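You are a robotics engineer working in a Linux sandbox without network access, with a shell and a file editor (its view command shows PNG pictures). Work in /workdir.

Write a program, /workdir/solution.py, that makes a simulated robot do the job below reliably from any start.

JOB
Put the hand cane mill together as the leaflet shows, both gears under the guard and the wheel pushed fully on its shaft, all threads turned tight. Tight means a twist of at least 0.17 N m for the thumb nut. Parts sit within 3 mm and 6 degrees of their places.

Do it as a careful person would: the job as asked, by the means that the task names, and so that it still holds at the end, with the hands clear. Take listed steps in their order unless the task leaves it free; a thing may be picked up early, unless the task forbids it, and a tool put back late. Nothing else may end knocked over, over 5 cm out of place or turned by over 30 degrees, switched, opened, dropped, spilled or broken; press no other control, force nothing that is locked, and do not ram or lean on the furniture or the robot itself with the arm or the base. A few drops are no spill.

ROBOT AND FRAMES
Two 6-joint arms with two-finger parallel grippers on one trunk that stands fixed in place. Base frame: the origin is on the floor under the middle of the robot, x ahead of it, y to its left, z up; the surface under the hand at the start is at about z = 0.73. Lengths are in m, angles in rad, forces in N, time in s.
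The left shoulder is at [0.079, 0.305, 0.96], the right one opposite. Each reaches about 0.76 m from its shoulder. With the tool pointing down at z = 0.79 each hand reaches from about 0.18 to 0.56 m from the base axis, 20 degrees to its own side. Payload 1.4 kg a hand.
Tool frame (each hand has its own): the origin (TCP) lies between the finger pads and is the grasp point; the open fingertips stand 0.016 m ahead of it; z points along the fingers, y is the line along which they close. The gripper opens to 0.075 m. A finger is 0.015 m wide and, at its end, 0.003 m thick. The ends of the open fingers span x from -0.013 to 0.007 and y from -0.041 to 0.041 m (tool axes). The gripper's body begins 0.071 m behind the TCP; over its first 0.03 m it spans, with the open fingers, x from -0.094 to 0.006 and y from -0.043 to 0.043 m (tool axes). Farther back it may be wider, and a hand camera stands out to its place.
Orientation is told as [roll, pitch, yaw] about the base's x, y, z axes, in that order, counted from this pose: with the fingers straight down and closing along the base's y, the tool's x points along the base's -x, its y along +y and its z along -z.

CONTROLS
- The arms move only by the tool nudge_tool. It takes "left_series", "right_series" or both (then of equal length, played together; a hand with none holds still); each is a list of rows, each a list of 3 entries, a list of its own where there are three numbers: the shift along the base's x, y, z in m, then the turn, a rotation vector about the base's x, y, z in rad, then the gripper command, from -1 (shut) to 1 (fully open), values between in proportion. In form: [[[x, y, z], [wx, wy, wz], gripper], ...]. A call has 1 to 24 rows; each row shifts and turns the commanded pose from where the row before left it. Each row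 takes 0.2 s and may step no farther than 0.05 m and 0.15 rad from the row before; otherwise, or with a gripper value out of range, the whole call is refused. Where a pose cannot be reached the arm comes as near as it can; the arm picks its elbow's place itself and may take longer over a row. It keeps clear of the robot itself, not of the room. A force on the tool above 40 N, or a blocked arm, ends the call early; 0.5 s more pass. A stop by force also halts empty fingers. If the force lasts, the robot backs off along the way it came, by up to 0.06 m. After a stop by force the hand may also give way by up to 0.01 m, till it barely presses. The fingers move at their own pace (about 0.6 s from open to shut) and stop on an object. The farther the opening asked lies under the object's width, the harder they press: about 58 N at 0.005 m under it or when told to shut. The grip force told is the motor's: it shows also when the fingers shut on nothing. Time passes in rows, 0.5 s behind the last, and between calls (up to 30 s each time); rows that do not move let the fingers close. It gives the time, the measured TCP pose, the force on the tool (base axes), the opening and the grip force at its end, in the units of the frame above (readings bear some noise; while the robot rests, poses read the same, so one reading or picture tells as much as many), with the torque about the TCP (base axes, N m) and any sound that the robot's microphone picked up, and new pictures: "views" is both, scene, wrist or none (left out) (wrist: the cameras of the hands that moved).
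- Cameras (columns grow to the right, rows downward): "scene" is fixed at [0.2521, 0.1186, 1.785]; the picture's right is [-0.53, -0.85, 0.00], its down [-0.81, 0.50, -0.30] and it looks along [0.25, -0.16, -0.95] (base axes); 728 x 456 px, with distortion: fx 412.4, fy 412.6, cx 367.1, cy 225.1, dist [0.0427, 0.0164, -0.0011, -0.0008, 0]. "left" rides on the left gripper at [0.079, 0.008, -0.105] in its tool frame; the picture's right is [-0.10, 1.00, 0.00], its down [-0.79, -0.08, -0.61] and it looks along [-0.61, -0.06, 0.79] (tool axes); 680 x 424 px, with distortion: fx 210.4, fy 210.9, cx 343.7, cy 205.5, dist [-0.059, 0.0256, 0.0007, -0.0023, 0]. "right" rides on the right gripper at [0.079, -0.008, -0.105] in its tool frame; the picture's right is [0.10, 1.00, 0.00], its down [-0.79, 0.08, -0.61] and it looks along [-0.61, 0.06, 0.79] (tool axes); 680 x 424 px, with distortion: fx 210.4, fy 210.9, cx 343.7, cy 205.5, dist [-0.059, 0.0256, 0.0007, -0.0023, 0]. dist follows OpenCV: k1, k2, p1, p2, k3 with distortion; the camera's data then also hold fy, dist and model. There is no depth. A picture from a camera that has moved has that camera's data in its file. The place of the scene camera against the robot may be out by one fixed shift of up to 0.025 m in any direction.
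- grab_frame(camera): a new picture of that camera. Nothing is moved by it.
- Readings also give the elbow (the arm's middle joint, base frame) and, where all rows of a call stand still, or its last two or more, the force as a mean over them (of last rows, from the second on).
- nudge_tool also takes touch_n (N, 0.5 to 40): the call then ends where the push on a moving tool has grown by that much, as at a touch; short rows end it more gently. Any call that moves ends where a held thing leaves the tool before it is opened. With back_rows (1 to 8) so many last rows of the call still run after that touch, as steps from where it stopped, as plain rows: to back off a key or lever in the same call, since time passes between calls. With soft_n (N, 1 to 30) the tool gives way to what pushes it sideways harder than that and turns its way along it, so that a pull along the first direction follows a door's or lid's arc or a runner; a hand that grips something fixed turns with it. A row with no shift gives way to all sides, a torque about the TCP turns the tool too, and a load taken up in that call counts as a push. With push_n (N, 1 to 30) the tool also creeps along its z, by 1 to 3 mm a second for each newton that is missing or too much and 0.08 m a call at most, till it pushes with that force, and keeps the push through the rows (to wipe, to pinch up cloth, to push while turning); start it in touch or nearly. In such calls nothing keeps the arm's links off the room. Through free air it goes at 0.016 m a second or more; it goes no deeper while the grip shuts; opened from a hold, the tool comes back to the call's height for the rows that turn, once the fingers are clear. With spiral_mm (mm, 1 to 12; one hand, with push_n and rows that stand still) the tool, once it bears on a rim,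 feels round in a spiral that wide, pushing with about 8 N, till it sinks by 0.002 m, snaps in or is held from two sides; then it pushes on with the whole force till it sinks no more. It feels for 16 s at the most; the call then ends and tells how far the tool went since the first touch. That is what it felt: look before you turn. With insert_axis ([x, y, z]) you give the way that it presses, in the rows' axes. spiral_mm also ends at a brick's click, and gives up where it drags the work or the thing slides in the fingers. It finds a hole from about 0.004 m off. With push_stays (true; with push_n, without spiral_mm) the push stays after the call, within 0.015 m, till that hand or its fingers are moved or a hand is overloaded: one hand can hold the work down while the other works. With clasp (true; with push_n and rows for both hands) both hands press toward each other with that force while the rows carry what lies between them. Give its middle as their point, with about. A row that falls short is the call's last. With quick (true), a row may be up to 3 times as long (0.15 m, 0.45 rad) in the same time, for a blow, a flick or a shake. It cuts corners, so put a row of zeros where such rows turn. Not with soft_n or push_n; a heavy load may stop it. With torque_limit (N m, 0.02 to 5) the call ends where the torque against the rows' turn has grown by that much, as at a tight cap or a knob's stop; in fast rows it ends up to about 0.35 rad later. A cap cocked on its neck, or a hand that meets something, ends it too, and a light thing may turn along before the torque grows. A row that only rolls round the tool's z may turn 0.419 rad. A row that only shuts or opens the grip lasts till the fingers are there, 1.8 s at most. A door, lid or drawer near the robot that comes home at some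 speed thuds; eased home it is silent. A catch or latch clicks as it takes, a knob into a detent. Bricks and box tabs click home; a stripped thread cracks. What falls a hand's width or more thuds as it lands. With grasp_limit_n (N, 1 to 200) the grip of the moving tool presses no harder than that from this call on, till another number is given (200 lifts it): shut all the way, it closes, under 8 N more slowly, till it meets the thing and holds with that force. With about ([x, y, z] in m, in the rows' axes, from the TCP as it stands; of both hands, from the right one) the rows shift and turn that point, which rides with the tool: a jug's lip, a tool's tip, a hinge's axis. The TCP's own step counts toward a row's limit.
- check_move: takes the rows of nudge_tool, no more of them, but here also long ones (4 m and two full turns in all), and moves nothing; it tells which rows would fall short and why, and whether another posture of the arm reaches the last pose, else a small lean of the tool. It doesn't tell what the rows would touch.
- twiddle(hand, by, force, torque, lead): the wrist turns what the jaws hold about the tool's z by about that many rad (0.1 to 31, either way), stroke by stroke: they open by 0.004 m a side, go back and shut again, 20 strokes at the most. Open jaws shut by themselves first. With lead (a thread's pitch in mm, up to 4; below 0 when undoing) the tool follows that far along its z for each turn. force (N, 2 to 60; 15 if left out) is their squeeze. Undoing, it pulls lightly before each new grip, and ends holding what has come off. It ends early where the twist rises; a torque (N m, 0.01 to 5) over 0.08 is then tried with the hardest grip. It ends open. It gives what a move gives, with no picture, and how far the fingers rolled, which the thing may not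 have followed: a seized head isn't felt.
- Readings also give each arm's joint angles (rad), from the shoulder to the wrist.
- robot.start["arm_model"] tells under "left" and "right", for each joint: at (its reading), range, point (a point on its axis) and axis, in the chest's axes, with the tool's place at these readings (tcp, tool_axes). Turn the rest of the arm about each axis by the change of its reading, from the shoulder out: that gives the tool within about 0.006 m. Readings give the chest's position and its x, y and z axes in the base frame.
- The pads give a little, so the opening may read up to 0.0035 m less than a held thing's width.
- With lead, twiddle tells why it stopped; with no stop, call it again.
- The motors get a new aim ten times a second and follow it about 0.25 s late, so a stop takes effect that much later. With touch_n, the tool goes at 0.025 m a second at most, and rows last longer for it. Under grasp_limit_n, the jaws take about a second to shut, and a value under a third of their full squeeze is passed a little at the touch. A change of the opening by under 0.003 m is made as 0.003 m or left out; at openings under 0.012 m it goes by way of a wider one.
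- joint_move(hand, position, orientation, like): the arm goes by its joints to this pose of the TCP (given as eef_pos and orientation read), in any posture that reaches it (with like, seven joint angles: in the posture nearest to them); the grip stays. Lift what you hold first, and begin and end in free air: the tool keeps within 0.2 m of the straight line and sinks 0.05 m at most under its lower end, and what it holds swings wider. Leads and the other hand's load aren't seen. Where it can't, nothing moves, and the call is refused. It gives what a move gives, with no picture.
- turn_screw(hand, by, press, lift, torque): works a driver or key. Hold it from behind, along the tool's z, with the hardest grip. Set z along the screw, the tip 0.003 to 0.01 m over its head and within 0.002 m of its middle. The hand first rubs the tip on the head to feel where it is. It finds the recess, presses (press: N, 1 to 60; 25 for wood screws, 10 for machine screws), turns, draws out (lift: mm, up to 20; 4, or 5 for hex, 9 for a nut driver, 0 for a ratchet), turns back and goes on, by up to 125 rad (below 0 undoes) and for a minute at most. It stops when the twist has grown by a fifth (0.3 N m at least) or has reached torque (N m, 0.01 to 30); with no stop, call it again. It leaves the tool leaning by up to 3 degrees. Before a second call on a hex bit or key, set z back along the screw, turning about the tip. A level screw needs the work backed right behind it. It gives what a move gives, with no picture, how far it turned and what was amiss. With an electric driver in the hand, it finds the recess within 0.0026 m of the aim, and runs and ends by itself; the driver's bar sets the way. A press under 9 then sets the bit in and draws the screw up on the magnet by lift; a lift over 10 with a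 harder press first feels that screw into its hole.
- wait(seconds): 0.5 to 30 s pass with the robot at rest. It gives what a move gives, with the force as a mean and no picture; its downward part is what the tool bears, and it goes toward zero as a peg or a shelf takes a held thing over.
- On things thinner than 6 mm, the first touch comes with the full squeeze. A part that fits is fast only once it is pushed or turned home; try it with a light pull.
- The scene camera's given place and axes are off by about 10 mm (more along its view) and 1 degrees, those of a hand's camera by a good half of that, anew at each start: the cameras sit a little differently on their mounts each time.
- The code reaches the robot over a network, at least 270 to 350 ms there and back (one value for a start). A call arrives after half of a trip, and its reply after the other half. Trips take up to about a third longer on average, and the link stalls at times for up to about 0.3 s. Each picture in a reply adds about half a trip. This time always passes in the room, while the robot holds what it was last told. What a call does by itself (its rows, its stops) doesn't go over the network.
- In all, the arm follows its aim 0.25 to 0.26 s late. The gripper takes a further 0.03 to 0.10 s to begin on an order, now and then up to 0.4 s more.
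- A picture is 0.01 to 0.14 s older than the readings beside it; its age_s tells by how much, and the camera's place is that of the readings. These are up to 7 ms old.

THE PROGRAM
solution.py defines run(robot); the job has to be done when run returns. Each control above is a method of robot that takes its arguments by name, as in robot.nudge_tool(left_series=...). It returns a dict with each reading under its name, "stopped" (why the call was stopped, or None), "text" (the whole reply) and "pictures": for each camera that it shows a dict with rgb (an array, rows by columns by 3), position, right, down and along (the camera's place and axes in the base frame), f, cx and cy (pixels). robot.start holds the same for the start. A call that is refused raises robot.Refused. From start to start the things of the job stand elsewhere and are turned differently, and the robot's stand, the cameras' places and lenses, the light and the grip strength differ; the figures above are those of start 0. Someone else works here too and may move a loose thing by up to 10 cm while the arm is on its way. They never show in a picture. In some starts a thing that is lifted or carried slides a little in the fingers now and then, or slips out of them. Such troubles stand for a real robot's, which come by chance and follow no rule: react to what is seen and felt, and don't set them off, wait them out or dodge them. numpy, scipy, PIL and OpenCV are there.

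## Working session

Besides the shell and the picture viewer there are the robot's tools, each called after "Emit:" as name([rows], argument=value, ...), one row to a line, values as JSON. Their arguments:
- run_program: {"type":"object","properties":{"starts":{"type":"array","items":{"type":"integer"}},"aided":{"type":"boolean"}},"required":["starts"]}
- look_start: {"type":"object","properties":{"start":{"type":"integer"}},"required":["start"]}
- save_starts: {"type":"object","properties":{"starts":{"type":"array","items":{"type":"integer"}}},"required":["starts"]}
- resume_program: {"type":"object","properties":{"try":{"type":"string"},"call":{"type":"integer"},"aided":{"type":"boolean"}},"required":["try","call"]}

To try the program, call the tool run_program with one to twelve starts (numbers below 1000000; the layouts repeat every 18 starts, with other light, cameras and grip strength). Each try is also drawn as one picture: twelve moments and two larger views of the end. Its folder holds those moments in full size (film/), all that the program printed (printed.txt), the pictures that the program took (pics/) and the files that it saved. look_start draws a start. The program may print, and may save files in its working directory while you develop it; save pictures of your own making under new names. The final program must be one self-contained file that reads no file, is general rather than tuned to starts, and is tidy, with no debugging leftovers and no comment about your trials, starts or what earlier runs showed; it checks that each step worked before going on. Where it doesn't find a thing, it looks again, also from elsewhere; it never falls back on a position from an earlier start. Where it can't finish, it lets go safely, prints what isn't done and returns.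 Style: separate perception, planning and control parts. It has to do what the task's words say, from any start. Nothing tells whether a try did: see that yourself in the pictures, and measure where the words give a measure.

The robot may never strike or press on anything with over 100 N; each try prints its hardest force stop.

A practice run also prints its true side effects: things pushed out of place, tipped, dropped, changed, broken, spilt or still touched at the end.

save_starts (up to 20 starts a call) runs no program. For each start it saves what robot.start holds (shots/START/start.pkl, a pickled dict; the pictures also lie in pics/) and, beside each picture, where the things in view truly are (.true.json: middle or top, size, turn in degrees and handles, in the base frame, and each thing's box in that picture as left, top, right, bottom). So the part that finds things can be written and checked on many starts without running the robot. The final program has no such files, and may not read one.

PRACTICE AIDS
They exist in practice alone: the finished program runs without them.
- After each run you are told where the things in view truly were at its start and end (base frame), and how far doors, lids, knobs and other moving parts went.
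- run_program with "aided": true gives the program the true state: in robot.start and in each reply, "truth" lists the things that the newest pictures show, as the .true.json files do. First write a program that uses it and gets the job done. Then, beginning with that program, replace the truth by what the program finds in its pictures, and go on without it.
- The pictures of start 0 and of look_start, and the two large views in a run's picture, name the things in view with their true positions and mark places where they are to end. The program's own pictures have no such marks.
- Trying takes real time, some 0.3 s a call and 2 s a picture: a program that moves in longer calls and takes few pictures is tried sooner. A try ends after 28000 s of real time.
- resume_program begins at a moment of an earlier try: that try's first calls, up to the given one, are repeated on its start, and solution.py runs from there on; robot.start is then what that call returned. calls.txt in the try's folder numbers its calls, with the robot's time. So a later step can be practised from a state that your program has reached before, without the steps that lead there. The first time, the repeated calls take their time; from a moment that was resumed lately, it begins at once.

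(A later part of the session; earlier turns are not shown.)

```bash
cd /workdir && cat src/f_world.py
```

```text
# ======================================================================================
# Perception: searching the pictures for things
# ======================================================================================
COLOURS = (BLUE, BRASS, RED, YELLOW)


def some_of(rows, count):
    return rows[np.linspace(0, len(rows) - 1, min(count, len(rows))).astype(int)]


def paint_marks(members, count):
    """About count points (x, y, z, paint) inside the coloured solids of a group, as many for each member."""
    marks = [np.c_[apply(T, shape.marks[:, :3]), shape.marks[:, 3]][np.isin(shape.marks[:, 3], COLOURS)]
             for shape, T in members]
    return np.vstack([some_of(m, count // max(sum(len(m) > 0 for m in marks), 1)) for m in marks])


class Clues:
    """The paints and edges in a view that the known things do not account for."""

    def __init__(self, view, skip, middle):
        self.picture, self.to_camera = picture, to_camera = view.picture, inv(view.camera)
        self.scale = picture.focal[0] / norm(apply(to_camera, middle))
        free = np.ones((picture.height, picture.width), np.float32)
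        for shape, T in in_camera(view, skip):
            for corners in shape.corners[1 if shape.paints[0] == WHITE and len(shape.corners) > 1 else 0:]:
                points = apply(T, corners)
                if points[:, 2].min() > 0.005:
                    cv2.fillConvexPoly(free, cv2.convexHull(picture.project(points).round().astype(np.int32)), 0)
        self.free = free = cv2.erode(free, np.ones((3, 3)))
        blur = max(2 * MM * self.scale, 0.5)
        grain = cv2.GaussianBlur(picture.grain * free[..., None], (0, 0), blur) * np.hypot(1, blur)
        self.grain = grain / np.maximum(norm(grain), 1)[..., None]
        self.paints = {paint: cv2.GaussianBlur(picture.paints[paint] * free, (0, 0), blur) for paint in COLOURS}

    def _at(self, image, points):
        pixels = self.picture.project(points)
        return np.concatenate([self.picture.sample(image, pixels[i:i + 30000]) for i in range(0, len(pixels), 30000)])

    def interest(self, kind, points):
        """How much of the kind's paint, or else how many edges, there are around each point."""
        image = self.paints[kind.paint] if kind.paint in COLOURS else norm(self.grain) ** 2
        image = cv2.GaussianBlur(image, (0, 0), 0.35 * kind.shape.radius * self.scale)
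        return self._at(image, apply(self.to_camera, points)[:, None])[:, 0]

    def paint_score(self, marks, poses):
        poses = (self.to_camera @ poses).astype(np.float32)
        return sum(self._at(self.paints[paint], apply(poses, marks[marks[:, 3] == paint, :3].astype(np.float32))).sum(1)
                   for paint in set(marks[:, 3])) / max(len(marks), 1)

    def edge_score(self, shape, poses, count):
        poses, edges = (self.to_camera @ poses).astype(np.float32), shape.edges
        index = np.r_[some_of(np.flatnonzero(~edges.smooth), count),
                      some_of(np.flatnonzero(edges.smooth), int(count * edges.smooth.sum() / (~edges.smooth).sum()))]
        points, along, normals = (v[index].astype(np.float32) for v in edges[:3])
        eye = inv(poses)[:, :3, 3].astype(np.float32)
        front = [eye @ n.T > (n * points).sum(1) for n in (normals[:, 0], normals[:, 1])]
        weight = np.where(front[0] != front[1], 1, 0.5 * (front[0] & ~edges.smooth[index]))
        ends = [apply(poses, points + k * along) for k in (0, 1e-3)]
        u, v = np.moveaxis(ends[1][..., :2] / ends[1][..., 2:] - ends[0][..., :2] / ends[0][..., 2:], -1, 0)
        grain = self._at(self.grain, ends[0])
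        agree = (grain[..., 0] * (v * v - u * u) - grain[..., 1] * 2 * u * v) / (u * u + v * v + 1e-12)
        return (weight * agree).sum(1) / weight.sum(1)


def resting_turns(kind, beds, step):
    """The poses, about its middle, in which a thing can rest, leaving out those that look alike."""
    found = []
    for bed in beds:
        alike = (abs((bed @ kind.twins)[:, 2, :3] - bed[2, :3]).max(1) < 0.01).sum()
        found += [flat_pose(0, 0, 0, yaw) @ bed for yaw in np.arange(0, 2 * np.pi / alike - 1e-3, step)]
    return np.array(found)


def apart(kind, A, B):
    """The largest distance between like points of a thing in the poses A (an array) and B."""
    corners = kind.shape.middle + np.vstack([np.diag(kind.shape.high - kind.shape.low), np.zeros(3)]) / 2
    return norm(apply(A[:, None] @ kind.twins, corners) - apply(B, corners)).max(-1).min(-1)


def find(kind, views, places, skip, beds, contents=(), most_places=1200, tries=10):
    """The fits, best first, of a thing with its contents that rests at one of the places (points on a support)."""
    clues = [Clues(view, skip, places.mean(0)) for view in views]
    if len(places) > most_places:
        lifted = places + Z * min(kind.shape.high - kind.shape.low) / 2
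        places = places[np.argsort(-sum(clue.interest(kind, lifted) for clue in clues))[:most_places]]
    members = [(kind.shape, SAME)] + [(k.shape, T) for k, T in contents]
    poses = resting_turns(kind, beds, min(15 * DEG, 0.011 / kind.shape.radius))
    poses = shifted(poses[None], places[:, None]).reshape(-1, 4, 4)
    for mark_count, edge_count, keep in ((14, 0 if len(paint_marks(members, 14)) else 16, 30000), (28, 30, 2500),
                                         (60, 150, 400)):
        sample = paint_marks(members, mark_count)
        score = np.concatenate([sum(clue.paint_score(sample, batch)
                                    + (clue.edge_score(kind.shape, batch, edge_count) if edge_count else 0)
                                    for clue in clues) for batch in np.array_split(poses, len(poses) // 4000 + 1)])
        poses = poses[np.argsort(-score)[:keep]]
    fits = []
    while len(poses) and len(fits) < tries:
        T = poses[0]
        poses = poses[apart(kind, poses, T) > max(0.3 * kind.shape.radius, 0.008)]
        turn = min(6, 0.3 / kind.shape.radius)
        doubt = scatter((3, 3, 7), (turn / 2, turn / 2, turn), T[:3, :3])
        fits.append(fit(views, members, T, doubt, skip))
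    return sorted((f for f in fits if f.count), key=lambda f: -merit(f))


def crease_contrast(view, shaft):
    """How clear an edge the view shows along the roller's hexagon end, for each of 30 turns of its six creases."""
    picture, angles = view.picture, np.arange(180) * 2 * DEG
    outward, T = np.c_[0 * angles, np.cos(angles), np.sin(angles)], inv(view.camera) @ shaft.pose
    points = apply(T, (7 * outward[:, None] + np.arange(72, 91, 2)[:, None] * X) * MM)
    hidden = first_hits(in_camera(view, [shaft]), unit(points).reshape(-1, 3))[0].reshape(180, -1) < norm(points)
    facing = ramp(-(outward @ T[:3, :3].T * unit(points[:, 0])).sum(1), 0.6, 0.8)
    pixels = picture.project(points)
    along = unit(pixels[:, -1] - pixels[:, 0])[:, :, None, None]
    slope = picture.sample(picture.slope_y, pixels) * along[:, 0] - picture.sample(picture.slope_x, pixels) * along[:, 1]
    contrast = facing * norm((slope * (picture.shows(points) & ~hidden)[..., None]).mean(1))
    return contrast.reshape(6, 30).sum(0) / (facing.reshape(6, 30).sum(0) + 0.2)


def evidence(found):
    return (found.score - 0.25) * found.count


def merit(found):
    return (found.score - 0.25) * found.count ** 0.5


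# ======================================================================================
# Perception: what is known of the room
# ======================================================================================
SIDES = ('left', 'right')
CREDIBLE = 0.44
Shot = namedtuple('Shot', 'name picture camera')


def credible(found):
    return found.score > CREDIBLE and found.count >= 20


def nudges(body):
    """The ways in which a thing may have been pushed along what it stands on."""
    return [scatter((s, s, 0.3), (0.3, 0.3, a), body.pose[:3, :3]) for s, a in ((2.5, 4), (7, 12))]


def slips(body):
    """The ways in which a held thing may have slid between the fingers."""
    return [scatter((s, 0.1 * s, s), (0.3 * a, a, 0.3 * a), body.local[:3, :3]) for s, a in ((1.5, 2.5), (5, 9))]


def middle_of(body):
    return apply(body.pose, body.kind.shape.middle)


def read_pose(reply, side):
    roll, pitch, yaw = reply[side + '_orientation']
    return pose(reply[side + '_eef_pos'], turns(Z, yaw) @ turns(Y, pitch) @ turns(X, roll) @ TOOL_DOWN)


def given_pose(data):
    return pose(data['position'], orthonormal(np.c_[data['right'], data['down'], data['along']]))


def ground(xs, ys, spacing):
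    return np.array(list(itertools.product(np.arange(*xs, spacing), np.arange(*ys, spacing), [TABLE])))


class World:
    """The arms, the cameras and the things of the job, kept up to date from readings and pictures."""

    def __init__(self, start):
        self.estimate = estimate = Estimate()
        chest = pose(start['chest position'], orthonormal(np.transpose(start['chest axes'])))
        self.tools = {side: Tool(estimate, Chain(start['arm_model'][side], chest)) for side in SIDES}
        self.follow(start)
        given = {name: given_pose(data) for name, data in start['pictures'].items()}
        self.cameras = {side: Node(estimate, self.tools[side], inv(read_pose(start, side)) @ given[side],
                                   scatter((3.5, 3.5, 5.5), 0.35)) for side in SIDES}
        self.cameras['scene'] = Node(estimate, None, given['scene'], scatter((14, 14, 20), 0.9))
        self.frame = Body(estimate, FRAME)
        self.trays = [Body(estimate, kind) for kind in KIT]
        self.kit = {tray: [(Body(estimate, kind), T) for kind, T in KIT[tray.kind]] for tray in self.trays}
        self.parts = [body for tray in self.trays for body, _ in self.kit[tray]]
        self.bodies = [self.frame] + self.trays + self.parts
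        self.shaft = next(body for body in self.parts if body.kind is LONG)
        self.finger_looks = dict.fromkeys(SIDES, 0)

    def follow(self, reply):
        for side, tool in self.tools.items():
            coarse = tool.chain.posture(reply[side + '_joint angles'])
            fine = tool.chain.solve(shifted(read_pose(reply, side), tool.chain.shift))
            tool.follow(fine if abs(fine - coarse).max() < 0.03 else coarse, reply[side + '_grip_width'])

    def known(self):
        return [body for body in self.bodies if not body.lost]

    def back_edge(self):
        """How far ahead the trays end."""
        return max((apply(tray.pose, tray.kind.shape.vertices)[:, 0].max() for tray in self.trays if not tray.lost), default=0.7)

    def view(self, name, picture):
        solids = [(body, body.kind.shape, body.pose) for body in self.known()]
        solids += [(tool, shape, T) for tool in self.tools.values() for shape, T in tool.solids()
                   if shape is not CAMERA_STALK or tool is not self.cameras[name].parent]
        return View(picture, self.cameras[name].pose, solids)

    def _correct(self, camera, node, found, floor):
        pull = found.pull + found.information @ step_between(node.pose, found.pose)
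        self.estimate.correct(camera, node, found.information, pull, floor)

    def take_in(self, name, body, found, slack=0.0):
        """Corrects the estimate by a fit. Blur changes how large and how tilted a thing looks, so those count for less."""
        camera, shape = self.cameras[name], body.kind.shape
        ray = apply(inv(body.pose), camera.pose[:3, 3]) - shape.middle
        smallness, at_middle = norm(ray) / shape.radius, carried(pose(-shape.middle))
        blur = smallness * Z * norm(ray) * (1.0 if name == 'scene' else 1.4), smallness * (X + Y) * 0.011 / shape.radius
        floor = at_middle @ scatter(*blur, aligning(unit(ray), Z)) @ at_middle.T
        self._correct(camera, body, found, floor + scatter(0.12 + 0.8 * norm(ray) + 2 * slack, 0.08 + 0.5 * slack))

    def find_layout(self, name, picture):
        """Looks for whichever of the frame and the trays are not known yet."""
        reaches = [((0.25, 0.75), (-0.5, 0.5), 0.005), ((0.38, 0.72), (0, 0.7), 0.008), ((0.38, 0.72), (-0.7, 0), 0.008)]
        for body, region in zip([self.frame] + self.trays, reaches):
            if body.lost:
                view, kind, contents = self.view(name, picture), body.kind, KIT.get(body.kind, ())
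                fits = find(kind, [view], ground(*region), (), kind.every_bed, contents, 5000 if contents else 900, 4)
                if fits and fits[0].score > CREDIBLE:
                    T = fits[0].pose
                    body.reset(None, flat_pose(*T[:2, 3], TABLE, heading(T)), scatter((40, 40, 0.3), (0.05, 0.05, 5)))
                    self.take_in(name, body, fits[0], 1.0)
                    body.lost = False
                    for part, local in self.kit.get(body, ()):
                        part.reset(body, local, scatter((1.2, 1.2, 0.3), (0.4, 0.4, 1.5), local[:3, :3]))
                        part.lost = part.kind is CHUTE

    def _fit_fingers(self, name, picture):
        """Finds how the camera sits on its hand from the outline of the fingers."""
        tool, camera = self.tools[name], self.cameras[name]
        found = fit([self.view(name, picture)], hand_solids(SAME, tool.opening, FINGER_BLADES)[:2], tool.pose,
                    self.estimate.doubt(camera, tool) + scatter(0.5, 0.1), [tool], rim_only=True)
        if found.score > 0.55:
            self._correct(camera, tool, found, scatter(1.2, 0.4))
            self.finger_looks[name] += 1

    def _blur(self, name, picture, body):
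        """How many pixels the body may lie from where it is expected."""
        T = inv(self.cameras[name].pose) @ body.pose
        middle = carried(pose(body.kind.shape.middle))[:3]
        doubt = middle @ self.estimate.doubt(self.cameras[name], body) @ middle.T
        return np.sqrt(np.trace(doubt) / 2) * picture.focal[0] / norm(apply(T, body.kind.shape.middle))

    def _orient(self, name, picture, bodies):
        """Finds roughly where the camera is from the paints and then the edges of the bodies, as one rigid group."""
        anchor, view = bodies[0], self.view(name, picture)
        members = [(body.kind.shape, inv(anchor.pose) @ body.pose) for body in bodies]
        doubt = self.estimate.doubt(self.cameras[name], anchor)
        draws = 1.3 * RANDOM.standard_normal((12000, 6))
        steps = draws @ square_root(doubt).T
        poses = anchor.pose @ pose(steps[:, :3], Rotation.from_rotvec(steps[:, 3:]).as_matrix())
        score = Clues(view, self.bodies, anchor.pose[:3, 3]).paint_score(paint_marks(members, 120), poses)
        for k in np.argsort(0.002 * (draws ** 2).sum(1) - score)[[0, 3, 10]]:
            found = fit([view], members, poses[k], 0.15 * doubt + scatter(2, 0.3), bodies)
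            if found.score > CREDIBLE:
                return self.take_in(name, anchor, found, 0.7)

    @staticmethod
    def _best_fit(views, body, doubt, shifts):
        """A fit of the body where it is expected or, if that fits clearly better, moved by one of the shifts."""
        found, moved = fit(views, [(body.kind.shape, SAME)], body.pose, doubt, [body]), None
        for shift in shifts:
            other = fit(views, [(body.kind.shape, SAME)], body.pose, doubt + shift, [body])
            if (credible(other) and other.score > found.score + 0.03
                    and evidence(other) > evidence(found) + 0.1 * abs(evidence(found)) + min(7, 0.2 * other.count)):
                found, moved = other, shift
        return found, moved

    def measure(self, name, picture, body, shifts=()):
        """Fits one body, and takes the fit in if the picture bears it out.

        shifts lists covariances of ways in which it may have moved.
        """
        doubt = self.estimate.doubt(self.cameras[name], body) * 1.5 + scatter(0.3, 0.15)
        found, moved = self._best_fit([self.view(name, picture)], body, doubt, shifts)
        if credible(found):
            if moved is not None:
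                body.loosen(moved)
                body.unsure = True
            self.take_in(name, body, found)
        return found

    def triangulate(self, body, shots):
        """Settles how a thing sits in the hand from shots that both hands' cameras took of it as it is now."""
        views = [self.view(shot.name, shot.picture) for shot in shots]
        found = self._best_fit(views, body, scatter(1, 1.5), slips(body))[0]
        if credible(found):
            body.reset(body.parent, inv(body.parent.pose) @ found.pose, scatter(0.8, 1.0))
            for shot in shots:
                self.measure(shot.name, shot.picture, body)

    def look(self, name, picture, shifts=None):
        """Brings the estimate in line with a picture, and gives the fits of the bodies that it shows.

        shifts maps bodies that may have moved to the ways in which they may have.
        """
        camera, shifts = self.cameras[name], shifts or {}
        if name in SIDES and self.finger_looks[name] < 5 and not self.load_of(camera.parent):
            self._fit_fingers(name, picture)

        def size(body):
            points = apply(inv(camera.pose) @ body.pose, body.kind.shape.marks[:, :3])
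            return picture.shows(points).mean() * body.kind.shape.radius / norm(points).mean()

        shown = sorted((body for body in self.known() if size(body) > 0.02), key=size, reverse=True)
        at_rest = [body for body in shown if not body.held]
        if len(at_rest) > 2 and min(self._blur(name, picture, body) for body in at_rest) > 4:
            self._orient(name, picture, at_rest[:12])
        shown.sort(key=lambda body: body in shifts and body is not self.frame)
        shifts = {self.frame: nudges(self.frame)[:1], **shifts}
        return {body: self.measure(name, picture, body, shifts.get(body, ()))
                for body in shown if self._blur(name, picture, body) < 9}

    def places(self, middle, radius, spacing=0.005):
        """Points near the middle on which a thing can rest: on the table, in the trays and on the frame's base."""
        points = ground(middle[0] + np.array([-radius, radius]), middle[1] + np.array([-radius, radius]), spacing)
        points = points[(norm(points[:, :2] - middle[:2]) < radius) & (points[:, 0] > NEAR_EDGE)
                        & (points[:, 0] < self.back_edge() + 0.04)]
        for body, height in [(tray, TRAY_FLOOR) for tray in self.trays] + [(self.frame, FRAME_BASE)]:
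            over = (abs(apply(inv(body.pose), points)[:, :2]) < body.kind.shape.high[:2]).all(1)
            points[over & (not body.lost), 2] = TABLE + height
        return points

    def search(self, body, shot, middle, radius):
        """Fits, best first, of a lost body near the middle."""
        views = [self.view(shot.name, shot.picture)._replace(camera=shot.camera)]
        kind, places = body.kind, self.places(middle, radius)
        fits = find(kind, views, places, [body], kind.every_bed) if len(places) else []
        fits.append(fit(views, [(kind.shape, SAME)], body.pose, scatter(3, 4), [body]))
        return sorted((f for f in fits if f.count >= 20 and self._has_room(body, f.pose)), key=merit, reverse=True)

    def _has_room(self, body, T):
        points = apply(T, body.kind.shape.marks[:, :3])
        return all((other.kind.shape.distance(apply(inv(other.pose), points)) < -3 * MM).mean() < 0.2
                   for other in self.known() if other is not body)

    def adopt(self, body, found):
        """Takes a fit as the pose of a body that was lost."""
        body.reset(None, found.pose, np.linalg.inv(found.information + np.linalg.inv(scatter(3, 4))) + scatter(2, 1.5))
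        body.lost, body.seat = False, None
        if (abs(apply(inv(self.frame.pose) @ body.pose, body.kind.shape.middle)[:2]) < (0.125, 0.085)).all():
            body.move_to(self.frame)

    def constrain(self, a, b, T, covariance):
        """Takes in that node b is at T in node a, give or take the covariance."""
        information = np.linalg.inv(covariance)
        pull = information @ step_between(self.estimate.relation(a, b)[0], T)
        self.estimate.correct(a, b, information, pull, np.zeros((6, 6)))

    def grasp(self, body, tool, grasp):
        """Closing fingers draw a thing to their middle and square it to their faces."""
        body.move_to(tool)
        body.seat, body.unsure = None, False
        body.loosen(scatter((0.3, 2.0, 0.3), (2.5, 0.6, 2.5), body.local[:3, :3]))
        self.constrain(body, tool, grasp, scatter((50, 0.5, 50), (0.8, 50, 0.8)))
        tool.load = min(body.kind.mass, 1.0)

    def release(self, body, parent=None):
        body.parent.load = 0.0
        body.move_to(parent)

    def load_of(self, tool):
        return next((body for body in self.parts if body.parent is tool), None)
```

```bash
cd /workdir && sed -n 1,200p src/g_planner.py
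```

```text
# ======================================================================================
# Planning: free space
# ======================================================================================
ATTITUDES = np.array([turns(Z, azimuth * DEG) @ turns(Y, -tilt * DEG) @ TOOL_DOWN @ turns(Z, roll * DEG)
                      for tilt in range(0, 70, 11) for azimuth in range(0, 360, 20 if tilt else 360)
                      for roll in range(0, 360, 30 if tilt else 10)])


def hand_points(openings, fine):
    """Points on the hand, in the tool's frame, for each opening."""
    half = np.asarray(openings, float)[..., None, None] / 2 * Y
    rigid = np.vstack([PALM.skin(8 if fine else 18), CAMERA_STALK.skin(12 if fine else 22)])
    fingers = [shape.skin(5 if fine else 11) + side * half for shape, side in zip(FINGER_HULLS, (1, -1))]
    return np.concatenate(fingers + [np.broadcast_to(rigid, half.shape[:-2] + rigid.shape)], axis=-2)


class Space:
    """The solids that the robot keeps clear of, over the table and short of what stands behind the trays."""

    def __init__(self, solids, back=np.inf, floor=TABLE):
        self.solids, self.back, self.floor = list(solids), back, floor
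        corners = [apply(T, shape.vertices) for shape, T in self.solids]
        self.boxes = [np.float32([v.min(0) - FAR_ENOUGH, v.max(0) + FAR_ENOUGH]) for v in corners]

    def plus(self, solids):
        return Space(self.solids + list(solids), self.back, self.floor)

    def gap(self, points):
        """The least clearance of each set of points; points has the shape (sets, points, 3)."""
        gap = np.full(len(points), FAR_ENOUGH)
        if not len(points):
            return gap
        axes = np.ascontiguousarray(np.moveaxis(points, -1, 0), np.float32)
        low, high = axes.min(2).T, axes.max(2).T
        gap = np.minimum(gap, np.minimum(low[:, 2] - self.floor, self.back - high[:, 0]))
        for (shape, T), (a, b) in zip(self.solids, self.boxes):
            sets = np.flatnonzero((low < b).all(1) & (high > a).all(1) & (gap > -2 * MM))
            x, y, z = axes[:, sets]
            i, j = np.nonzero((x > a[0]) & (x < b[0]) & (y > a[1]) & (y < b[1]) & (z > a[2]) & (z < b[2]))
            if len(i):
                np.minimum.at(gap, sets[i], shape.distance(apply(inv(T), points[sets[i], j])))
        return gap

    def hand_gap(self, tools, openings, fine=True):
        openings = np.broadcast_to(openings, len(tools))
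        return np.concatenate([np.zeros(0)] + [
            self.gap(apply(tools[i:i + 200], hand_points(openings[i:i + 200], fine))) for i in range(0, len(tools), 200)])

    def arm_gap(self, chain, q):
        links = chain.links(q)
        return self.gap(np.concatenate([apply(links[k], ARM_LINKS[k].skin(28)) for k in (1, 2)], axis=1))

    def whole_gap(self, chain, q, opening):
        return min(self.hand_gap(chain.tool(q[None]), opening, False)[0], self.arm_gap(chain, q[None])[0])


def free_space(world, tool=None, skip=()):
    """The space among the things that no hand holds; for a given tool, also around the other arm and its load."""
    solids = [(body.kind.shape, body.pose) for body in world.known()
              if body not in skip and not (body.held and tool in (None, body.parent))]
    solids += [solid for other in world.tools.values() if tool not in (None, other) for solid in other.solids()]
    return Space(solids + [(TRUNK, SAME), (MAST, SAME)], world.back_edge() + 0.035)


def beside_parked(space, arms):
    """For each arm, the space that is left to it while the other is parked."""
    return [space.plus(solid for other in arms if other is not arm for solid in other.tool.solids(other.tool.home))
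            for arm in arms]


class Ground:
    """The bare table top between the trays' outer edges, as a map of distances from what stands on it."""
    CELL = 2 * MM
    CORNER = np.array([0.1, -0.9])

    def __init__(self, space, trays):
        edges = np.vstack([apply(tray.pose, tray.kind.shape.vertices) for tray in trays])[:, 1]
        (x0, y0), (x1, y1) = self._cells(np.array([[NEAR_EDGE, edges.min() + 0.02], [space.back, edges.max() - 0.02]]))
        bare = np.zeros((900, 450), np.uint8)
        bare[y0:y1, x0:x1] = 1
        for shape, T in space.solids:
            corners = apply(T, shape.vertices)
            if corners[:, 2].min() < TABLE + 0.04:
                cv2.fillConvexPoly(bare, cv2.convexHull(self._cells(corners)), 0)
        self.distances = self.CELL * (cv2.distanceTransform(bare, cv2.DIST_L2, 5)
                                      - cv2.distanceTransform(1 - bare, cv2.DIST_L2, 5))

    def _cells(self, points):
        return np.clip(np.round((points[..., :2] - self.CORNER) / self.CELL), 0, [449, 899]).astype(np.int32)

    def room(self, points):
        cells = self._cells(points)
        return self.distances[cells[..., 1], cells[..., 0]]

    def spots(self, radius, count):
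        """Well spread places with room for a thing of that radius and for the fingers."""
        grid = ground((NEAR_EDGE, 0.62), (-0.5, 0.51), 0.01)
        grid = grid[self.room(grid) > radius + 0.016]
        spots, apart = [], np.full(len(grid), 0.11)
        while len(spots) < count and apart.max(initial=0) > 0.02:
            spots.append(grid[np.argmax(apart - 0.15 * norm((grid - (0.34, 0, TABLE)) * (2, 0.6, 0)))])
            apart = np.minimum(apart, norm(grid - spots[-1]))
        return spots


def line(T, shift, spacing=0.016):
    """Poses along a straight way that starts shift away from T and ends at T."""
    return shifted(T, np.linspace(1, 0, int(np.ceil(norm(shift) / spacing)) + 1)[:, None] * shift)


def polyline(T, shifts):
    """Poses along a way that leads through the shifts from T and ends at T."""
    corners = np.vstack([shifts, np.zeros(3)])
    return np.concatenate([line(shifted(T, b), a - b)[:-1] for a, b in zip(corners, corners[1:])] + [T[None]])


def posture_line(q0, q1, spacing=0.035):
    return q0 + np.linspace(0, 1, int(abs(q1 - q0).max() / spacing) + 2)[:, None] * (q1 - q0)


def find_path(chain, space, start, goal, opening, load, margin=16 * MM):
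    """Postures from start to goal that keep the arm and its load (points in the tool's frame) clear, or None."""
    points = np.vstack([hand_points(opening, False), load])

    def gaps(q):
        return np.minimum(space.gap(apply(chain.tool(q), points)), space.arm_gap(chain, q))

    ends = np.array([start, goal])
    allowance = gaps(ends) - 2.5 * MM
    marks = apply(chain.tool(ends), [(0, 0, 0), (0, 0, -0.12)])

    def free(a, b):
        q = posture_line(a, b)
        away = norm(apply(chain.tool(q), [(0, 0, 0), (0, 0, -0.12)])[:, None] - marks).min(2)
        need = np.minimum((allowance + 0.25 * np.maximum(away - 6 * MM, 0)).min(1), margin)
        return all((gaps(q[k::3]) >= need[k::3]).all() for k in (1, 2, 0))

    if free(start, goal):
        return [start, goal]
    raise_arm = np.array([0, -1.0, 0.35, 0.65, 0, 0])
    trees = [[[start]], [[goal]]]
    for attempt in range(400):
        side = attempt % 2
        level = min(attempt / 40, 1.0)
        branch = trees[side][0 if attempt < 30 else RANDOM.integers(len(trees[side]))]
        via = (branch[-1] + (ends[1 - side] - branch[-1]) * RANDOM.choice([0, 0.15, 0.3, 0.5])
               + raise_arm * RANDOM.uniform(0.06, 0.25 + 0.5 * level)
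               + RANDOM.standard_normal(6) * RANDOM.uniform(0, 0.4) * level ** 2)
        via = np.clip(via, chain.low + 5 * DEG, chain.high - 5 * DEG)
        if chain.reach(via) < chain.LEAST_REACH or not free(branch[-1], via):
            continue
        trees[side].append(branch + [via])
        for other in sorted(trees[1 - side], key=lambda b: len(b) + norm(b[-1] - via))[:4]:
            if free(via, other[-1]):
                path = branch + [via] + other[::-1]
                return path[::-1] if side else path
    return None


def way_out(chain, space, T, openings, back=Z):
    """The opening, and the straight shift between T and the free air, with which the empty hand is clearest."""
    options = []
    steps = np.arange(0, 0.15, 0.008)
    for direction in (back, -T[:3, 2], unit(back - T[:3, 2]), Z):
        tools = shifted(T, steps[:, None] * direction)
        within = np.cumprod(chain.room(chain.solve(tools)).min(1) > 3 * DEG).sum()
        for opening in openings if within > 3 else ():
            gaps = space.hand_gap(tools[:within], opening)
            gaps[0] = space.hand_gap(tools[[0] * 4], np.linspace(openings[-1], opening, 4)).min()
            end = 3 + np.argmax(np.minimum(gaps[3:], 13 * MM) - 0.02 * abs(steps[3:within] - 0.04))
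            least = np.minimum(gaps[:end + 1], 6 * MM)
            options.append((least.min() + 0.3 * least.mean() + 0.2 * min(gaps[end], 13 * MM) - 0.004 * steps[end]
                            - 1e-5 * len(options), opening, steps[end] * direction))
    return max(options, key=lambda option: option[0])[1:] if options else (openings[-1], np.zeros(3))


def lifting_way(space, shape, T, leads):
    """The way, ending at T, along which a thing best comes free: straight up, or through the shifts in leads."""
    def merit_of(way):
        gaps = space.gap(apply(way, shape.skin(6)))
        return min(gaps[0], 8 * MM) + 3 * min(gaps[:-1].min() + 2 * MM, 0) - 1e-5 * len(way)

    return max([line(T, height * Z) for height in (0.04, 0.07, 0.1, 0.13)] + [polyline(T, leads)] * bool(len(leads)), key=merit_of)


def viewpoints(arms, space, point, standoff, used=()):
    """Yields arms with free tool poses, best first, whose cameras have a clear and new view of the point."""
    R, far = np.tile(ATTITUDES, (4, 1, 1)), np.repeat([1, 1.4, 1.9, 2.6], len(ATTITUDES))
    tools = pose(point - R[:, :, 2] * (standoff * far)[:, None], R)
    eyes = apply(tools, [EYE])[:, 0]
    rays = unit(point - eyes)
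    worth = 1.5 * np.log(far) + ramp(-rays[:, 2], 0.8, 0.4) + sum(2 * ramp(rays @ ray, 0.75, 1) for ray in used)
    postures = [arm.chain.solve(tools) for arm in arms]
    costs = np.array([worth + arm.chain.strain(q) + 0.15 * np.nan_to_num(norm(q - arm.tool.q))
                      for arm, q in zip(arms, postures)])
    order = np.argsort(costs, axis=None)[:np.isfinite(costs).sum()]
    for batch in np.array_split(order, len(order) // 100 + 1):
        batch = batch[space.hand_gap(tools[batch % len(tools)], FULL_OPENING, False) > 20 * MM]
```

```bash
cd /workdir && sed -n 200,600p src/g_planner.py
```

```text
        batch = batch[space.hand_gap(tools[batch % len(tools)], FULL_OPENING, False) > 20 * MM]
        for a, k in zip(*np.unravel_index(batch, costs.shape)):
            solids = [(shape, shifted(T, -eyes[k])) for shape, T in space.solids]
            if (space.arm_gap(arms[a].chain, postures[a][k:k + 1])[0] > 20 * MM
                    and first_hits(solids, rays[k:k + 1])[0][0] > norm(point - eyes[k]) - 0.03):
                yield arms[a], tools[k]


# ======================================================================================
# Planning: grasps and regrasps
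# ======================================================================================
SITE_X, SITE_YAW = 0.345, -41 * DEG


class Grasps:
    """All the ways in which the hand can hold one kind of thing: tool poses in its frame, with widths and costs.

    They are sorted into families: grasps that are the same but for a symmetry of the thing.
    """
    known = {}

    @classmethod
    def of(cls, kind):
        if kind not in cls.known:
            cls.known[kind] = cls(kind)
        return cls.known[kind]

    def __init__(self, kind):
        around = turns(Y, np.arange(0, 360, 6) * DEG)
        around = np.concatenate([around, HALF_TURNS['z'] @ around])
        R = np.concatenate([aligning(Y, grip.axis) @ around for grip in kind.grips])
        centres, _, widths, costs = (np.repeat(np.array(v), len(around), axis=0) for v in zip(*kind.grips))
        poses = pose(centres - R @ PAD, R)
        keep = np.flatnonzero(Space([(kind.shape, SAME)], floor=-np.inf).hand_gap(poses, ajar(widths), False) > 0.8 * MM)
        family = self._families(kind, poses[keep])
        keep = keep[np.argsort(family)]
        self.family = np.unique(np.sort(family), return_inverse=True)[1]
        self.starts = np.flatnonzero(np.diff(self.family, prepend=-1))
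        self.poses, self.widths = poses[keep], widths[keep]
        pad = np.array(list(itertools.product(np.linspace(-7, 6, 6), [0], np.linspace(-10, 12, 9)))) * MM
        depth = np.maximum(self.widths / 2 - 1.2 * MM, 0)[:, None, None] * Y
        touch = np.min([kind.shape.contains(apply(self.poses, pad + side * depth).reshape(-1, 3))
                        .reshape(len(keep), -1).mean(1) for side in (1, -1)], axis=0)
        lever = norm(np.cross(centres[keep] - kind.shape.middle, R[keep, :, 1]))
        self.costs = costs[keep] + ramp(touch, 0.6, 0.0) ** 2 + min(kind.mass, 0.5) * lever / 0.012

    @staticmethod
    def _families(kind, poses):
        def features(T):
            return (T[:, :3] * [1, 1, 1, 30]).reshape(len(T), -1)

        tree, family = cKDTree(features(poses)), np.arange(len(poses))
        for twin in kind.twins:
            distance, index = tree.query(features(twin @ poses), distance_upper_bound=0.02)
            family = np.where(np.isfinite(distance), np.minimum(family, index), family)
        return family

    def by_family(self, costs):
        return np.minimum.reduceat(costs, self.starts, axis=-1)


def ajar(width):
    """The least opening with which the fingers pass a thing of that width."""
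    return np.clip(width + 7 * MM, 12.5 * MM, FULL_OPENING)


def clearance_cost(gap):
    return np.where(gap > 0.8 * MM, 3 * ramp(gap, 7 * MM, 0) ** 2 + 0.3 * ramp(gap, 15 * MM, 0), np.inf)


def posture_costs(chain, way, grasps):
    """Strain of the arm on a way of a thing with each grasp; inf where it cannot follow."""
    cost = np.full(len(grasps), np.inf)
    downward = -grasps[:, :3, 2] @ way[-1, 2, :3]
    left = np.flatnonzero(downward > -0.15)
    q = chain.solve(way[-1] @ grasps[left])
    strain = chain.strain(q)
    left, q, strain = (v[np.isfinite(strain)] for v in (left, q, strain))
    far = chain.solve(way[0] @ grasps[left])
    cost[left] = np.where(abs(far - q).max(-1) < 1.2, np.maximum(strain, chain.strain(far)), np.inf)
    return cost + 0.3 * ramp(downward, 0.9, 0.0)


def way_gaps(chain, space, kind, way, grasps, widths):
    """The hand's clearance along a way of a thing, if it can also get out where the way ends (past the thing, if given)."""
    openings, ends = ajar(widths), way[-1] @ grasps
    gap = space.hand_gap(ends, openings, fine=False)
    for k, T in enumerate(way[::-1]):
        left = np.flatnonzero(gap > 0)
        tools = T @ grasps[left]
        gap[left] = np.minimum(gap[left], space.hand_gap(tools, openings[left]))
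        if k in (0, len(way) - 1):
            gap[left] = np.minimum(gap[left], space.arm_gap(chain, chain.solve(tools)) - 6 * MM)
    space, shut_in = space.plus([(kind.shape, way[-1])] if kind else []), gap > 0
    for directions in (np.tile(way_back(way), (len(ends), 1)), -ends[:, :3, 2]):
        left = np.flatnonzero(shut_in)
        for distance in (0.032, 0.02, 0.01):
            left = left[space.hand_gap(shifted(ends[left], distance * directions[left]), openings[left], False) > 0.5 * MM]
        shut_in[left] = False
    return np.where(shut_in, -1, gap)


def way_back(way):
    return unit(way[-2, :3, 3] - way[-1, :3, 3])


def blindness(space, shape, T, grasps):
    """The share of a thing at T that other things hide from the hand's camera, for each grasp."""
    eyes = apply(T @ grasps, [EYE])[:, 0]
    return np.mean([first_hits([(solid, shifted(P, -point)) for solid, P in space.solids], unit(eyes - point))[0]
                    < norm(eyes - point) for point in apply(T, some_of(shape.marks[:, :3], 6))], axis=0)


# A goal is a way of a thing to where it is let go. If it is a seat, rest is where the thing belongs in the frame and
# mouth is its pose as it meets the seat.
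Goal = namedtuple('Goal', 'way cost rest release mouth lean', defaults=[0.0, None, None, None, np.pi])
Leg = namedtuple('Leg', 'arm grasp width goal slanted', defaults=[False])


def seat_goals(seat, frame, rests):
    lead = np.array(seat.lead) * MM
    return [Goal(frame @ polyline(shifted(rest, release), lead - release), 0.5 * k, rest, release,
                 frame @ shifted(rest, (seat.depth + 4) * MM * unit(lead[-1])), seat.lean * DEG)
            for rest in rests for k, release in enumerate(np.array(seat.release) * MM)]


def table_goals(kind, spots):
    """Ways to set a thing down; those on which it would stand tall and tippy cost more."""
    goals = []
    for bed in kind.beds:
        corners = apply(bed, kind.shape.vertices)
        feet = corners[corners[:, 2] < 0.3 * MM, :2]
        tippy = ramp(corners[:, 2].max() / (np.ptp(feet, axis=0).min() + MM), 2, 6)
        goals += [Goal(line(shifted(T, spot), 0.035 * Z), 0.7 * tippy)
                  for spot in spots for T in resting_turns(kind, [bed], 30 * DEG)]
    return goals


def hanging_goals(kind, local, opening, spots):
    """Ways to put a held thing down on whichever corner comes lowest. The lower its middle ends, the better."""
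    tools = pose(R=ATTITUDES[::7])
    poses, hand = tools @ local, apply(tools, hand_points(ajar(opening), True))
    origins = apply(poses, [kind.shape.middle])[:, 0]
    heights = origins[:, 2] - np.minimum(apply(poses, kind.shape.vertices)[..., 2].min(1), hand[..., 2].min(1) - 3 * MM)
    return [Goal(line(shifted(T, spot - origin + height * Z), 0.035 * Z), 40 * height)
            for spot in spots for T, origin, height in zip(poses, origins, heights)]


class Stops:
    """Goals of one thing, with the cost of each grasp there for each arm. Collisions are checked on demand."""

    def __init__(self, arms, space, kind, goals, added=0.0):
        self.arms, self.kind, self.goals, self.grasps = arms, kind, goals, Grasps.of(kind)
        self.spaces = beside_parked(space, arms)
        poses, levels = self.grasps.poses, {}
        self.costs = np.full((len(arms), len(goals), len(poses)), np.inf, np.float32)
        for j, goal in enumerate(goals):
            T = goal.way[-1]
            key = tuple(T[2].round(5))
            if key not in levels:
                levels[key] = Space([]).hand_gap(T @ poses, self.grasps.widths, False) > 0.8 * MM
            usable = levels[key] & (-poses[:, :3, 2] @ (way_back(goal.way) @ T[:3, :3]) >= np.cos(goal.lean))
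            for a, arm in enumerate(arms):
                self.costs[a, j, usable] = posture_costs(arm.chain, goal.way, poses[usable]) + goal.cost
            if goal.rest is not None:
                usable = np.isfinite(self.costs[:, j]).any(0)
                self.costs[:, j, usable] += 2 * blindness(space, kind.shape, goal.mouth, poses[usable]) ** 2
        self.costs += self.grasps.costs / 2 + added
        self.checked = np.zeros(self.costs.shape, bool)
        self.best = self.grasps.by_family(self.costs)

    def member(self, a, j, family):
        members = np.flatnonzero(self.grasps.family == family)
        return members[self.costs[a, j, members].argmin()]

    def confirm(self, a, j, family, elsewhere):
        """Whether the family's best grasp is known to be free. If not, checks a batch of the most promising."""
        if self.checked[a, j, self.member(a, j, family)]:
            return True
        total = np.where(self.checked[a, j], np.inf, self.costs[a, j] + elsewhere[self.grasps.family])
        batch = np.argsort(total)[:min(16 + self.checked[a, j].sum(), np.isfinite(total).sum())]
        self.costs[a, j, batch] += clearance_cost(way_gaps(self.arms[a].chain, self.spaces[a], self.kind, self.goals[j].way,
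                                                           self.grasps.poses[batch], self.grasps.widths[batch]))
        self.checked[a, j, batch] = True
        self.best[a, j] = self.grasps.by_family(self.costs[a, j])
        return False


class Router:
    """Finds how to bring a thing from where it lies to a goal, by way of regrasps on the table if need be."""
    LEG_COST = 3.0

    def __init__(self, arms, space, kind, lift, goals, spots, shunned=0.0):
        self.arms, self.space, self.kind, self.spots = arms, space, kind, spots
        self.first = Stops(arms, space, kind, [Goal(lift)], shunned)
        self.last = Stops(arms, space, kind, goals)

    def first_leg(self):
        """The first leg of the cheapest route, or None."""
        cost, hops = self._search(self._direct)
        if cost > 2 * self.LEG_COST and np.isfinite(self.first.best).any() and self.kind.beds and self.spots:
            self.between = Stops(self.arms, self.space, self.kind, table_goals(self.kind, self.spots))
            cost, hops = min((cost, hops), self._search(self._by_stopovers), key=lambda route: route[0])
        self.cost, self.hops = cost, hops
        if not hops:
            return None
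        a, family, _, (stops, j) = hops[0]
        grasps, goal = stops.grasps, stops.goals[j]
        taken, left = self.first.member(a, 0, family), stops.member(a, j, family)
        twin = grasps.poses[left] @ inv(grasps.poses[taken])
        goal = goal._replace(way=goal.way @ twin, rest=None if goal.rest is None else goal.rest @ twin)
        return Leg(self.arms[a], grasps.poses[taken], grasps.widths[taken], goal)

    def _direct(self):
        total = self.first.best + self.last.best
        a, j, family = np.unravel_index(total.argmin(), total.shape)
        return total[a, j, family], [(a, family, (self.first, 0), (self.last, j))]

    def _by_stopovers(self):
        table, finish = self.between.best, self.last.best.min(1)
        holding, trail, best = self.first.best[:, 0], [], (np.inf, [])
        for depth in (1, 2, 3):
            arrive = (holding[:, None] + table).transpose(1, 0, 2).reshape(table.shape[1], -1)
            regrasp = (arrive.min(1) + self.LEG_COST)[None, :, None] + table
            holding = regrasp.min(1)
            trail.append((arrive.argmin(1), regrasp.argmin(1)))
            total = holding + finish
            if total.min() < best[0]:
                a, family = np.unravel_index(total.argmin(), total.shape)
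                target, hops = (self.last, self.last.best[a, :, family].argmin()), []
                for came_with, taken_from in trail[::-1]:
                    origin = (self.between, taken_from[a, family])
                    hops.append((a, family, origin, target))
                    target, (a, family) = origin, np.unravel_index(came_with[origin[1]], total.shape)
                best = total.min(), [(a, family, (self.first, 0), target)] + hops[::-1]
            if best[0] < (depth + 2) * self.LEG_COST:
                break
        return best

    @staticmethod
    def _search(cheapest):
        """Checks the cheapest route for collisions, batch by batch, until it has passed all checks."""
        for _ in range(500):
            cost, hops = cheapest()
            if not np.isfinite(cost):
                break
            visits = [(a, family, here, there) for a, family, *ends in hops for here, there in (ends, ends[::-1])]
            visits.sort(key=lambda visit: len(visit[2][0].goals))
            if all(stops.confirm(a, j, family, other.best[a, k]) for a, family, (stops, j), (other, k) in visits):
                return cost, hops
        return np.inf, []


def slanted_leg(arms, space, kind, lift):
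    """A way to take a thing that no square grasp reaches: closed on at a slant, it swivels or wedges in the fingers."""
    grasps, thing, skin = Grasps.of(kind), Space([(kind.shape, SAME)], floor=-np.inf), kind.shape.skin(3)
    picks = RANDOM.integers(len(grasps.poses), size=40000)
    slants = RANDOM.uniform(-0.85, 0.85, (len(picks), 3)) * (1, 0.06, 1)
    poses = grasps.poses[picks] @ pose(PAD, Rotation.from_rotvec(slants).as_matrix()) @ pose(-PAD)
    legs = []
    for arm, room in zip(arms, beside_parked(space, arms)):
        costs = posture_costs(arm.chain, lift, poses) + 4 * norm(slants) ** 2 + grasps.costs[picks] / 2
        left = np.argsort(costs)[:min(np.isfinite(costs).sum(), 5000)]
        left = left[room.hand_gap(lift[-1] @ poses[left], ajar(grasps.widths[picks[left]]), False) > 2.5 * MM][:400]
        points = apply(inv(poses[left]), skin)
        between = (abs(points[..., 0]) < 11 * MM) & (abs(points[..., 2] - 3 * MM) < 13 * MM)
        widths = 2 * abs(points[..., 1] * between).max(1, initial=0)
        gaps = np.minimum(thing.hand_gap(poses[left], ajar(widths)) + MM,
                          way_gaps(arm.chain, room, kind, lift, poses[left], widths) - MM)
        legs += [(cost, Leg(arm, poses[k], width, None, True))
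                 for cost, k, width in zip(costs[left] + clearance_cost(gaps), left, widths) if cost < np.inf and width < 0.066]
    return min(legs, key=lambda leg: leg[0])[1] if legs else None


def work_site(floor, arms, frame):
    """A place near the robot's middle where the hands reach all seats of the frame, the farther thumb nut too."""
    sites = np.array([flat_pose(SITE_X, y, TABLE, SITE_YAW) for y in np.arange(-0.045, 0.2, 0.005)])
    studs = apply(sites, [seat.pose[:3, 3] for seat in LEAFLET if seat.kind is NUT])
    reach = np.min([norm((studs - arm.chain.mount[:3, 3])[..., :2]) for arm in arms], axis=0).max(1)
    room, y = np.minimum(floor.room(apply(sites, FRAME.shape.skin(10))).min(1), 0.012), sites[:, 1, 3]
    return sites[np.argmax(room - 0.3 * np.maximum(reach - 0.41, 0) - 0.04 * abs(y) - 0.01 * abs(y - frame[1, 3]))]


def frame_path(floor, start, goal):
    """Poses by which the frame can go over the bare table from start to goal, as short and as clear as can be."""
    outline = thinned(FRAME.shape.skin(8) * (1, 1, 0), 0.008)
    outline = outline[(abs(outline[:, :2]) > FRAME.shape.high[:2] - 4 * MM).any(1)]
    first = np.r_[start[:2, 3], heading(start)]
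    last = np.r_[goal[:2, 3], first[2] + wrap(heading(goal) - first[2])]
    shares = np.linspace(0, 1, 14)[1:, None]
    vias, spread = np.array([first + (last - first) * k / 4 for k in (1, 2, 3)]), np.array([0.07, 0.06, 0.6])
    for _ in range(12):
        tries = vias + RANDOM.standard_normal((200, 3, 3)) * spread * np.linspace(0, 1, 200)[:, None, None]
        corners = np.concatenate([np.tile(first, (200, 1, 1)), tries, np.tile(last, (200, 1, 1))], axis=1)
        ways = (corners[:, :-1, None] + np.diff(corners, axis=1)[:, :, None] * shares).reshape(200, -1, 3)
        poses = pose(np.dstack([ways[..., :2], np.full(ways.shape[:2], TABLE)]), turns(Z, ways[..., 2]))
        lengths = norm(np.diff(ways, axis=1, prepend=corners[:, :1]) * (1, 1, 0.1))
        crowding = np.maximum(0.022 - floor.room(apply(poses, outline)).min(-1), 0) / 0.02
        turning = abs(np.diff(ways[..., 2], prepend=first[2])) * ramp(abs(ways[..., 0] - 0.39), 0.03, 0.2)
        best = np.argmin((lengths * (1 + 12 * crowding ** 2 + 3 * lengths) + 0.15 * turning).sum(1))
        vias, spread = tries[best], 0.75 * spread
    return np.concatenate([start[None], poses[best]])


def carrying_legs(arms, space, path):
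    """For each arm a grasp on a post, such that together they carry the frame as far along the path as they can."""
    grasps = Grasps.of(FRAME)
    usable = np.flatnonzero((grasps.poses[:, 2, 2] < -0.3)
                            & (Space([(FRAME.shape, SAME)], floor=-1).hand_gap(grasps.poses, grasps.widths + 0.014) > 4 * MM))
    poses, widths = grasps.poses[usable], grasps.widths[usable] + 0.02
    strains = []
    for arm in arms:
        q = arm.chain.solve(path[:, None] @ poses)
        strain = np.maximum(arm.chain.strain(q), arm.chain.strain(arm.chain.solve(shifted(path[:, None] @ poses, 0.035 * Z))))
        strain[1:][~(abs(np.diff(q, axis=0)).max(-1) < 0.5)] = np.inf
        strains.append(np.maximum.accumulate(strain))
    counts = np.minimum((strains[0] < 1.3).sum(0)[:, None], (strains[1] < 1.3).sum(0))
    done = np.r_[0, np.cumsum([norm(step_between(A, B) * (1, 1, 0, 0, 0, 0.15)) for A, B in zip(path, path[1:])])]
    left, right = np.indices(counts.shape)
    middles = (poses[left, :2, 3] + poses[right, :2, 3]) / 2
    costs = (20 * norm(middles) + strains[0][counts - 1, left] + strains[1][counts - 1, right]
             + 2 * (poses[left, 2, 2] + poses[right, 2, 2]) + 0.15 * RANDOM.random(counts.shape))
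    costs[abs(middles[..., 0]) > 0.02] = np.inf
    unfinished = np.r_[[np.inf] * 4, 30 * (done[-1] - done[3:-1]) + 2, 0]
    hopes, apart, best = costs + unfinished[counts], {}, (np.inf, None)
    for i, j in zip(*np.unravel_index(np.argsort(hopes, axis=None), hopes.shape)):
        if hopes[i, j] >= best[0] - 1:
            break
        if i not in apart:
            hand = Space(hand_solids(poses[i], widths[i], FINGER_HULLS) + [(CAMERA_STALK, poses[i])], floor=-1)
            apart[i] = np.isfinite(hopes[i])
            apart[i][apart[i]] = hand.hand_gap(poses[apart[i]], widths[apart[i]], False) > 0.016
        count = _clear_together(arms, space, path[:counts[i, j]], poses[[i, j]], widths[[i, j]]) if apart[i][j] else 0
        if costs[i, j] + unfinished[count] < best[0]:
            best = costs[i, j] + unfinished[count], [Leg(arm, poses[g], grasps.widths[usable[g]], Goal(path[:count]))
                                                     for arm, g in zip(arms, (i, j))]
    return best[1]


def _clear_together(arms, space, way, grasps, openings):
    """For how many poses of the way the arms keep clear of the room and, truly and by their readings, of each other."""
    count = 0
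    for k in np.linspace(0, len(way) - 1, len(way) // 6 + 2).astype(int):
        true = [arm.chain.solve(way[k] @ grasp) for arm, grasp in zip(arms, grasps)]
        read = [arm.tool.reading_for(q) for arm, q in zip(arms, true)]
        for postures, margin in ((read, 0.018), (true, 0.013)):
            for this, other in ((0, 1), (1, 0)):
                room = Space(arms[other].tool.solids(postures[other], openings[other]))
                if room.whole_gap(arms[this].chain, postures[this], openings[this]) < margin:
                    return count
        if min(space.whole_gap(arm.chain, q, opening) for arm, q, opening in zip(arms, true, openings)) < 0.015:
            return count
        count = k + 1
    return count


def pushing_pose(arms, space, shape, target, point, direction, across, opening, distance):
    """The arm, and the pose of its hand, that ends a push at a point of a thing that has then come to target.

    The fingertips stand side by side along across.
    """
    ahead = np.c_[np.cross(across, direction), across, direction]
    tilted = turns(across, np.arange(-75, 76, 5) * DEG) @ ahead
    R = np.concatenate([tilted, tilted @ HALF_TURNS['z']])
    tools = pose(point - R @ FINGERTIP, R)
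    costs = np.array([np.maximum(*(arm.chain.strain(arm.chain.solve(shifted(tools, -d * direction))) for d in (0, distance)))
                      + 0.1 * np.nan_to_num(norm(arm.chain.solve(tools) - arm.tool.q)) for arm in arms])
    costs += 2 * (1 - R[:, :, 2] @ unit(direction - Z))
    thing, backs = Space([(shape, target)], floor=-np.inf), np.arange(0, 14, 0.5) * MM
    for a, k in zip(*np.unravel_index(np.argsort(costs, axis=None)[:np.isfinite(costs).sum()], costs.shape)):
        clear = thing.hand_gap(shifted(tools[k], -backs[:, None] * direction), opening) > 0
        T = shifted(tools[k], -backs[clear.argmax()] * direction)
        if clear.any() and space.hand_gap(line(T, -distance * direction, 0.008), opening).min() > 2 * MM:
            return arms[a], T
    return None, None


def reachable_goal(arm, space, kind, goals, grasp, width):
    """A good one of the goals for a thing that is already in the hand, or None."""
    costs = np.array([goal.cost + 0.2 * RANDOM.random() + posture_costs(arm.chain, goal.way, grasp[None])[0] for goal in goals])
    for j in np.argsort(costs)[:np.isfinite(costs).sum()]:
        goal = goals[j]
        if (-(goal.way[-1] @ grasp)[:3, 2] @ way_back(goal.way) > np.cos(min(goal.lean + 3 * DEG, np.pi))
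                and way_gaps(arm.chain, space, kind, goal.way, grasp[None], np.array([width]))[0] > 0):
            return goal
    return None


def twisting_pose(arms, point):
    """The arm and the pose, pointing straight down with its pads at the point, that leave the wrist most room to roll."""
    tools = pose(point + PAD, turns(Z, np.arange(0, 360, 5) * DEG) @ TOOL_DOWN)
    postures = [arm.chain.solve(tools) for arm in arms]
    costs = np.array([arm.chain.strain(q) + np.nan_to_num(abs(q[:, 5]) + 0.2 * norm(q - arm.tool.q))
                      for arm, q in zip(arms, postures)])
    a, k = np.unravel_index(costs.argmin(), costs.shape)
    return arms[a], tools[k]
```

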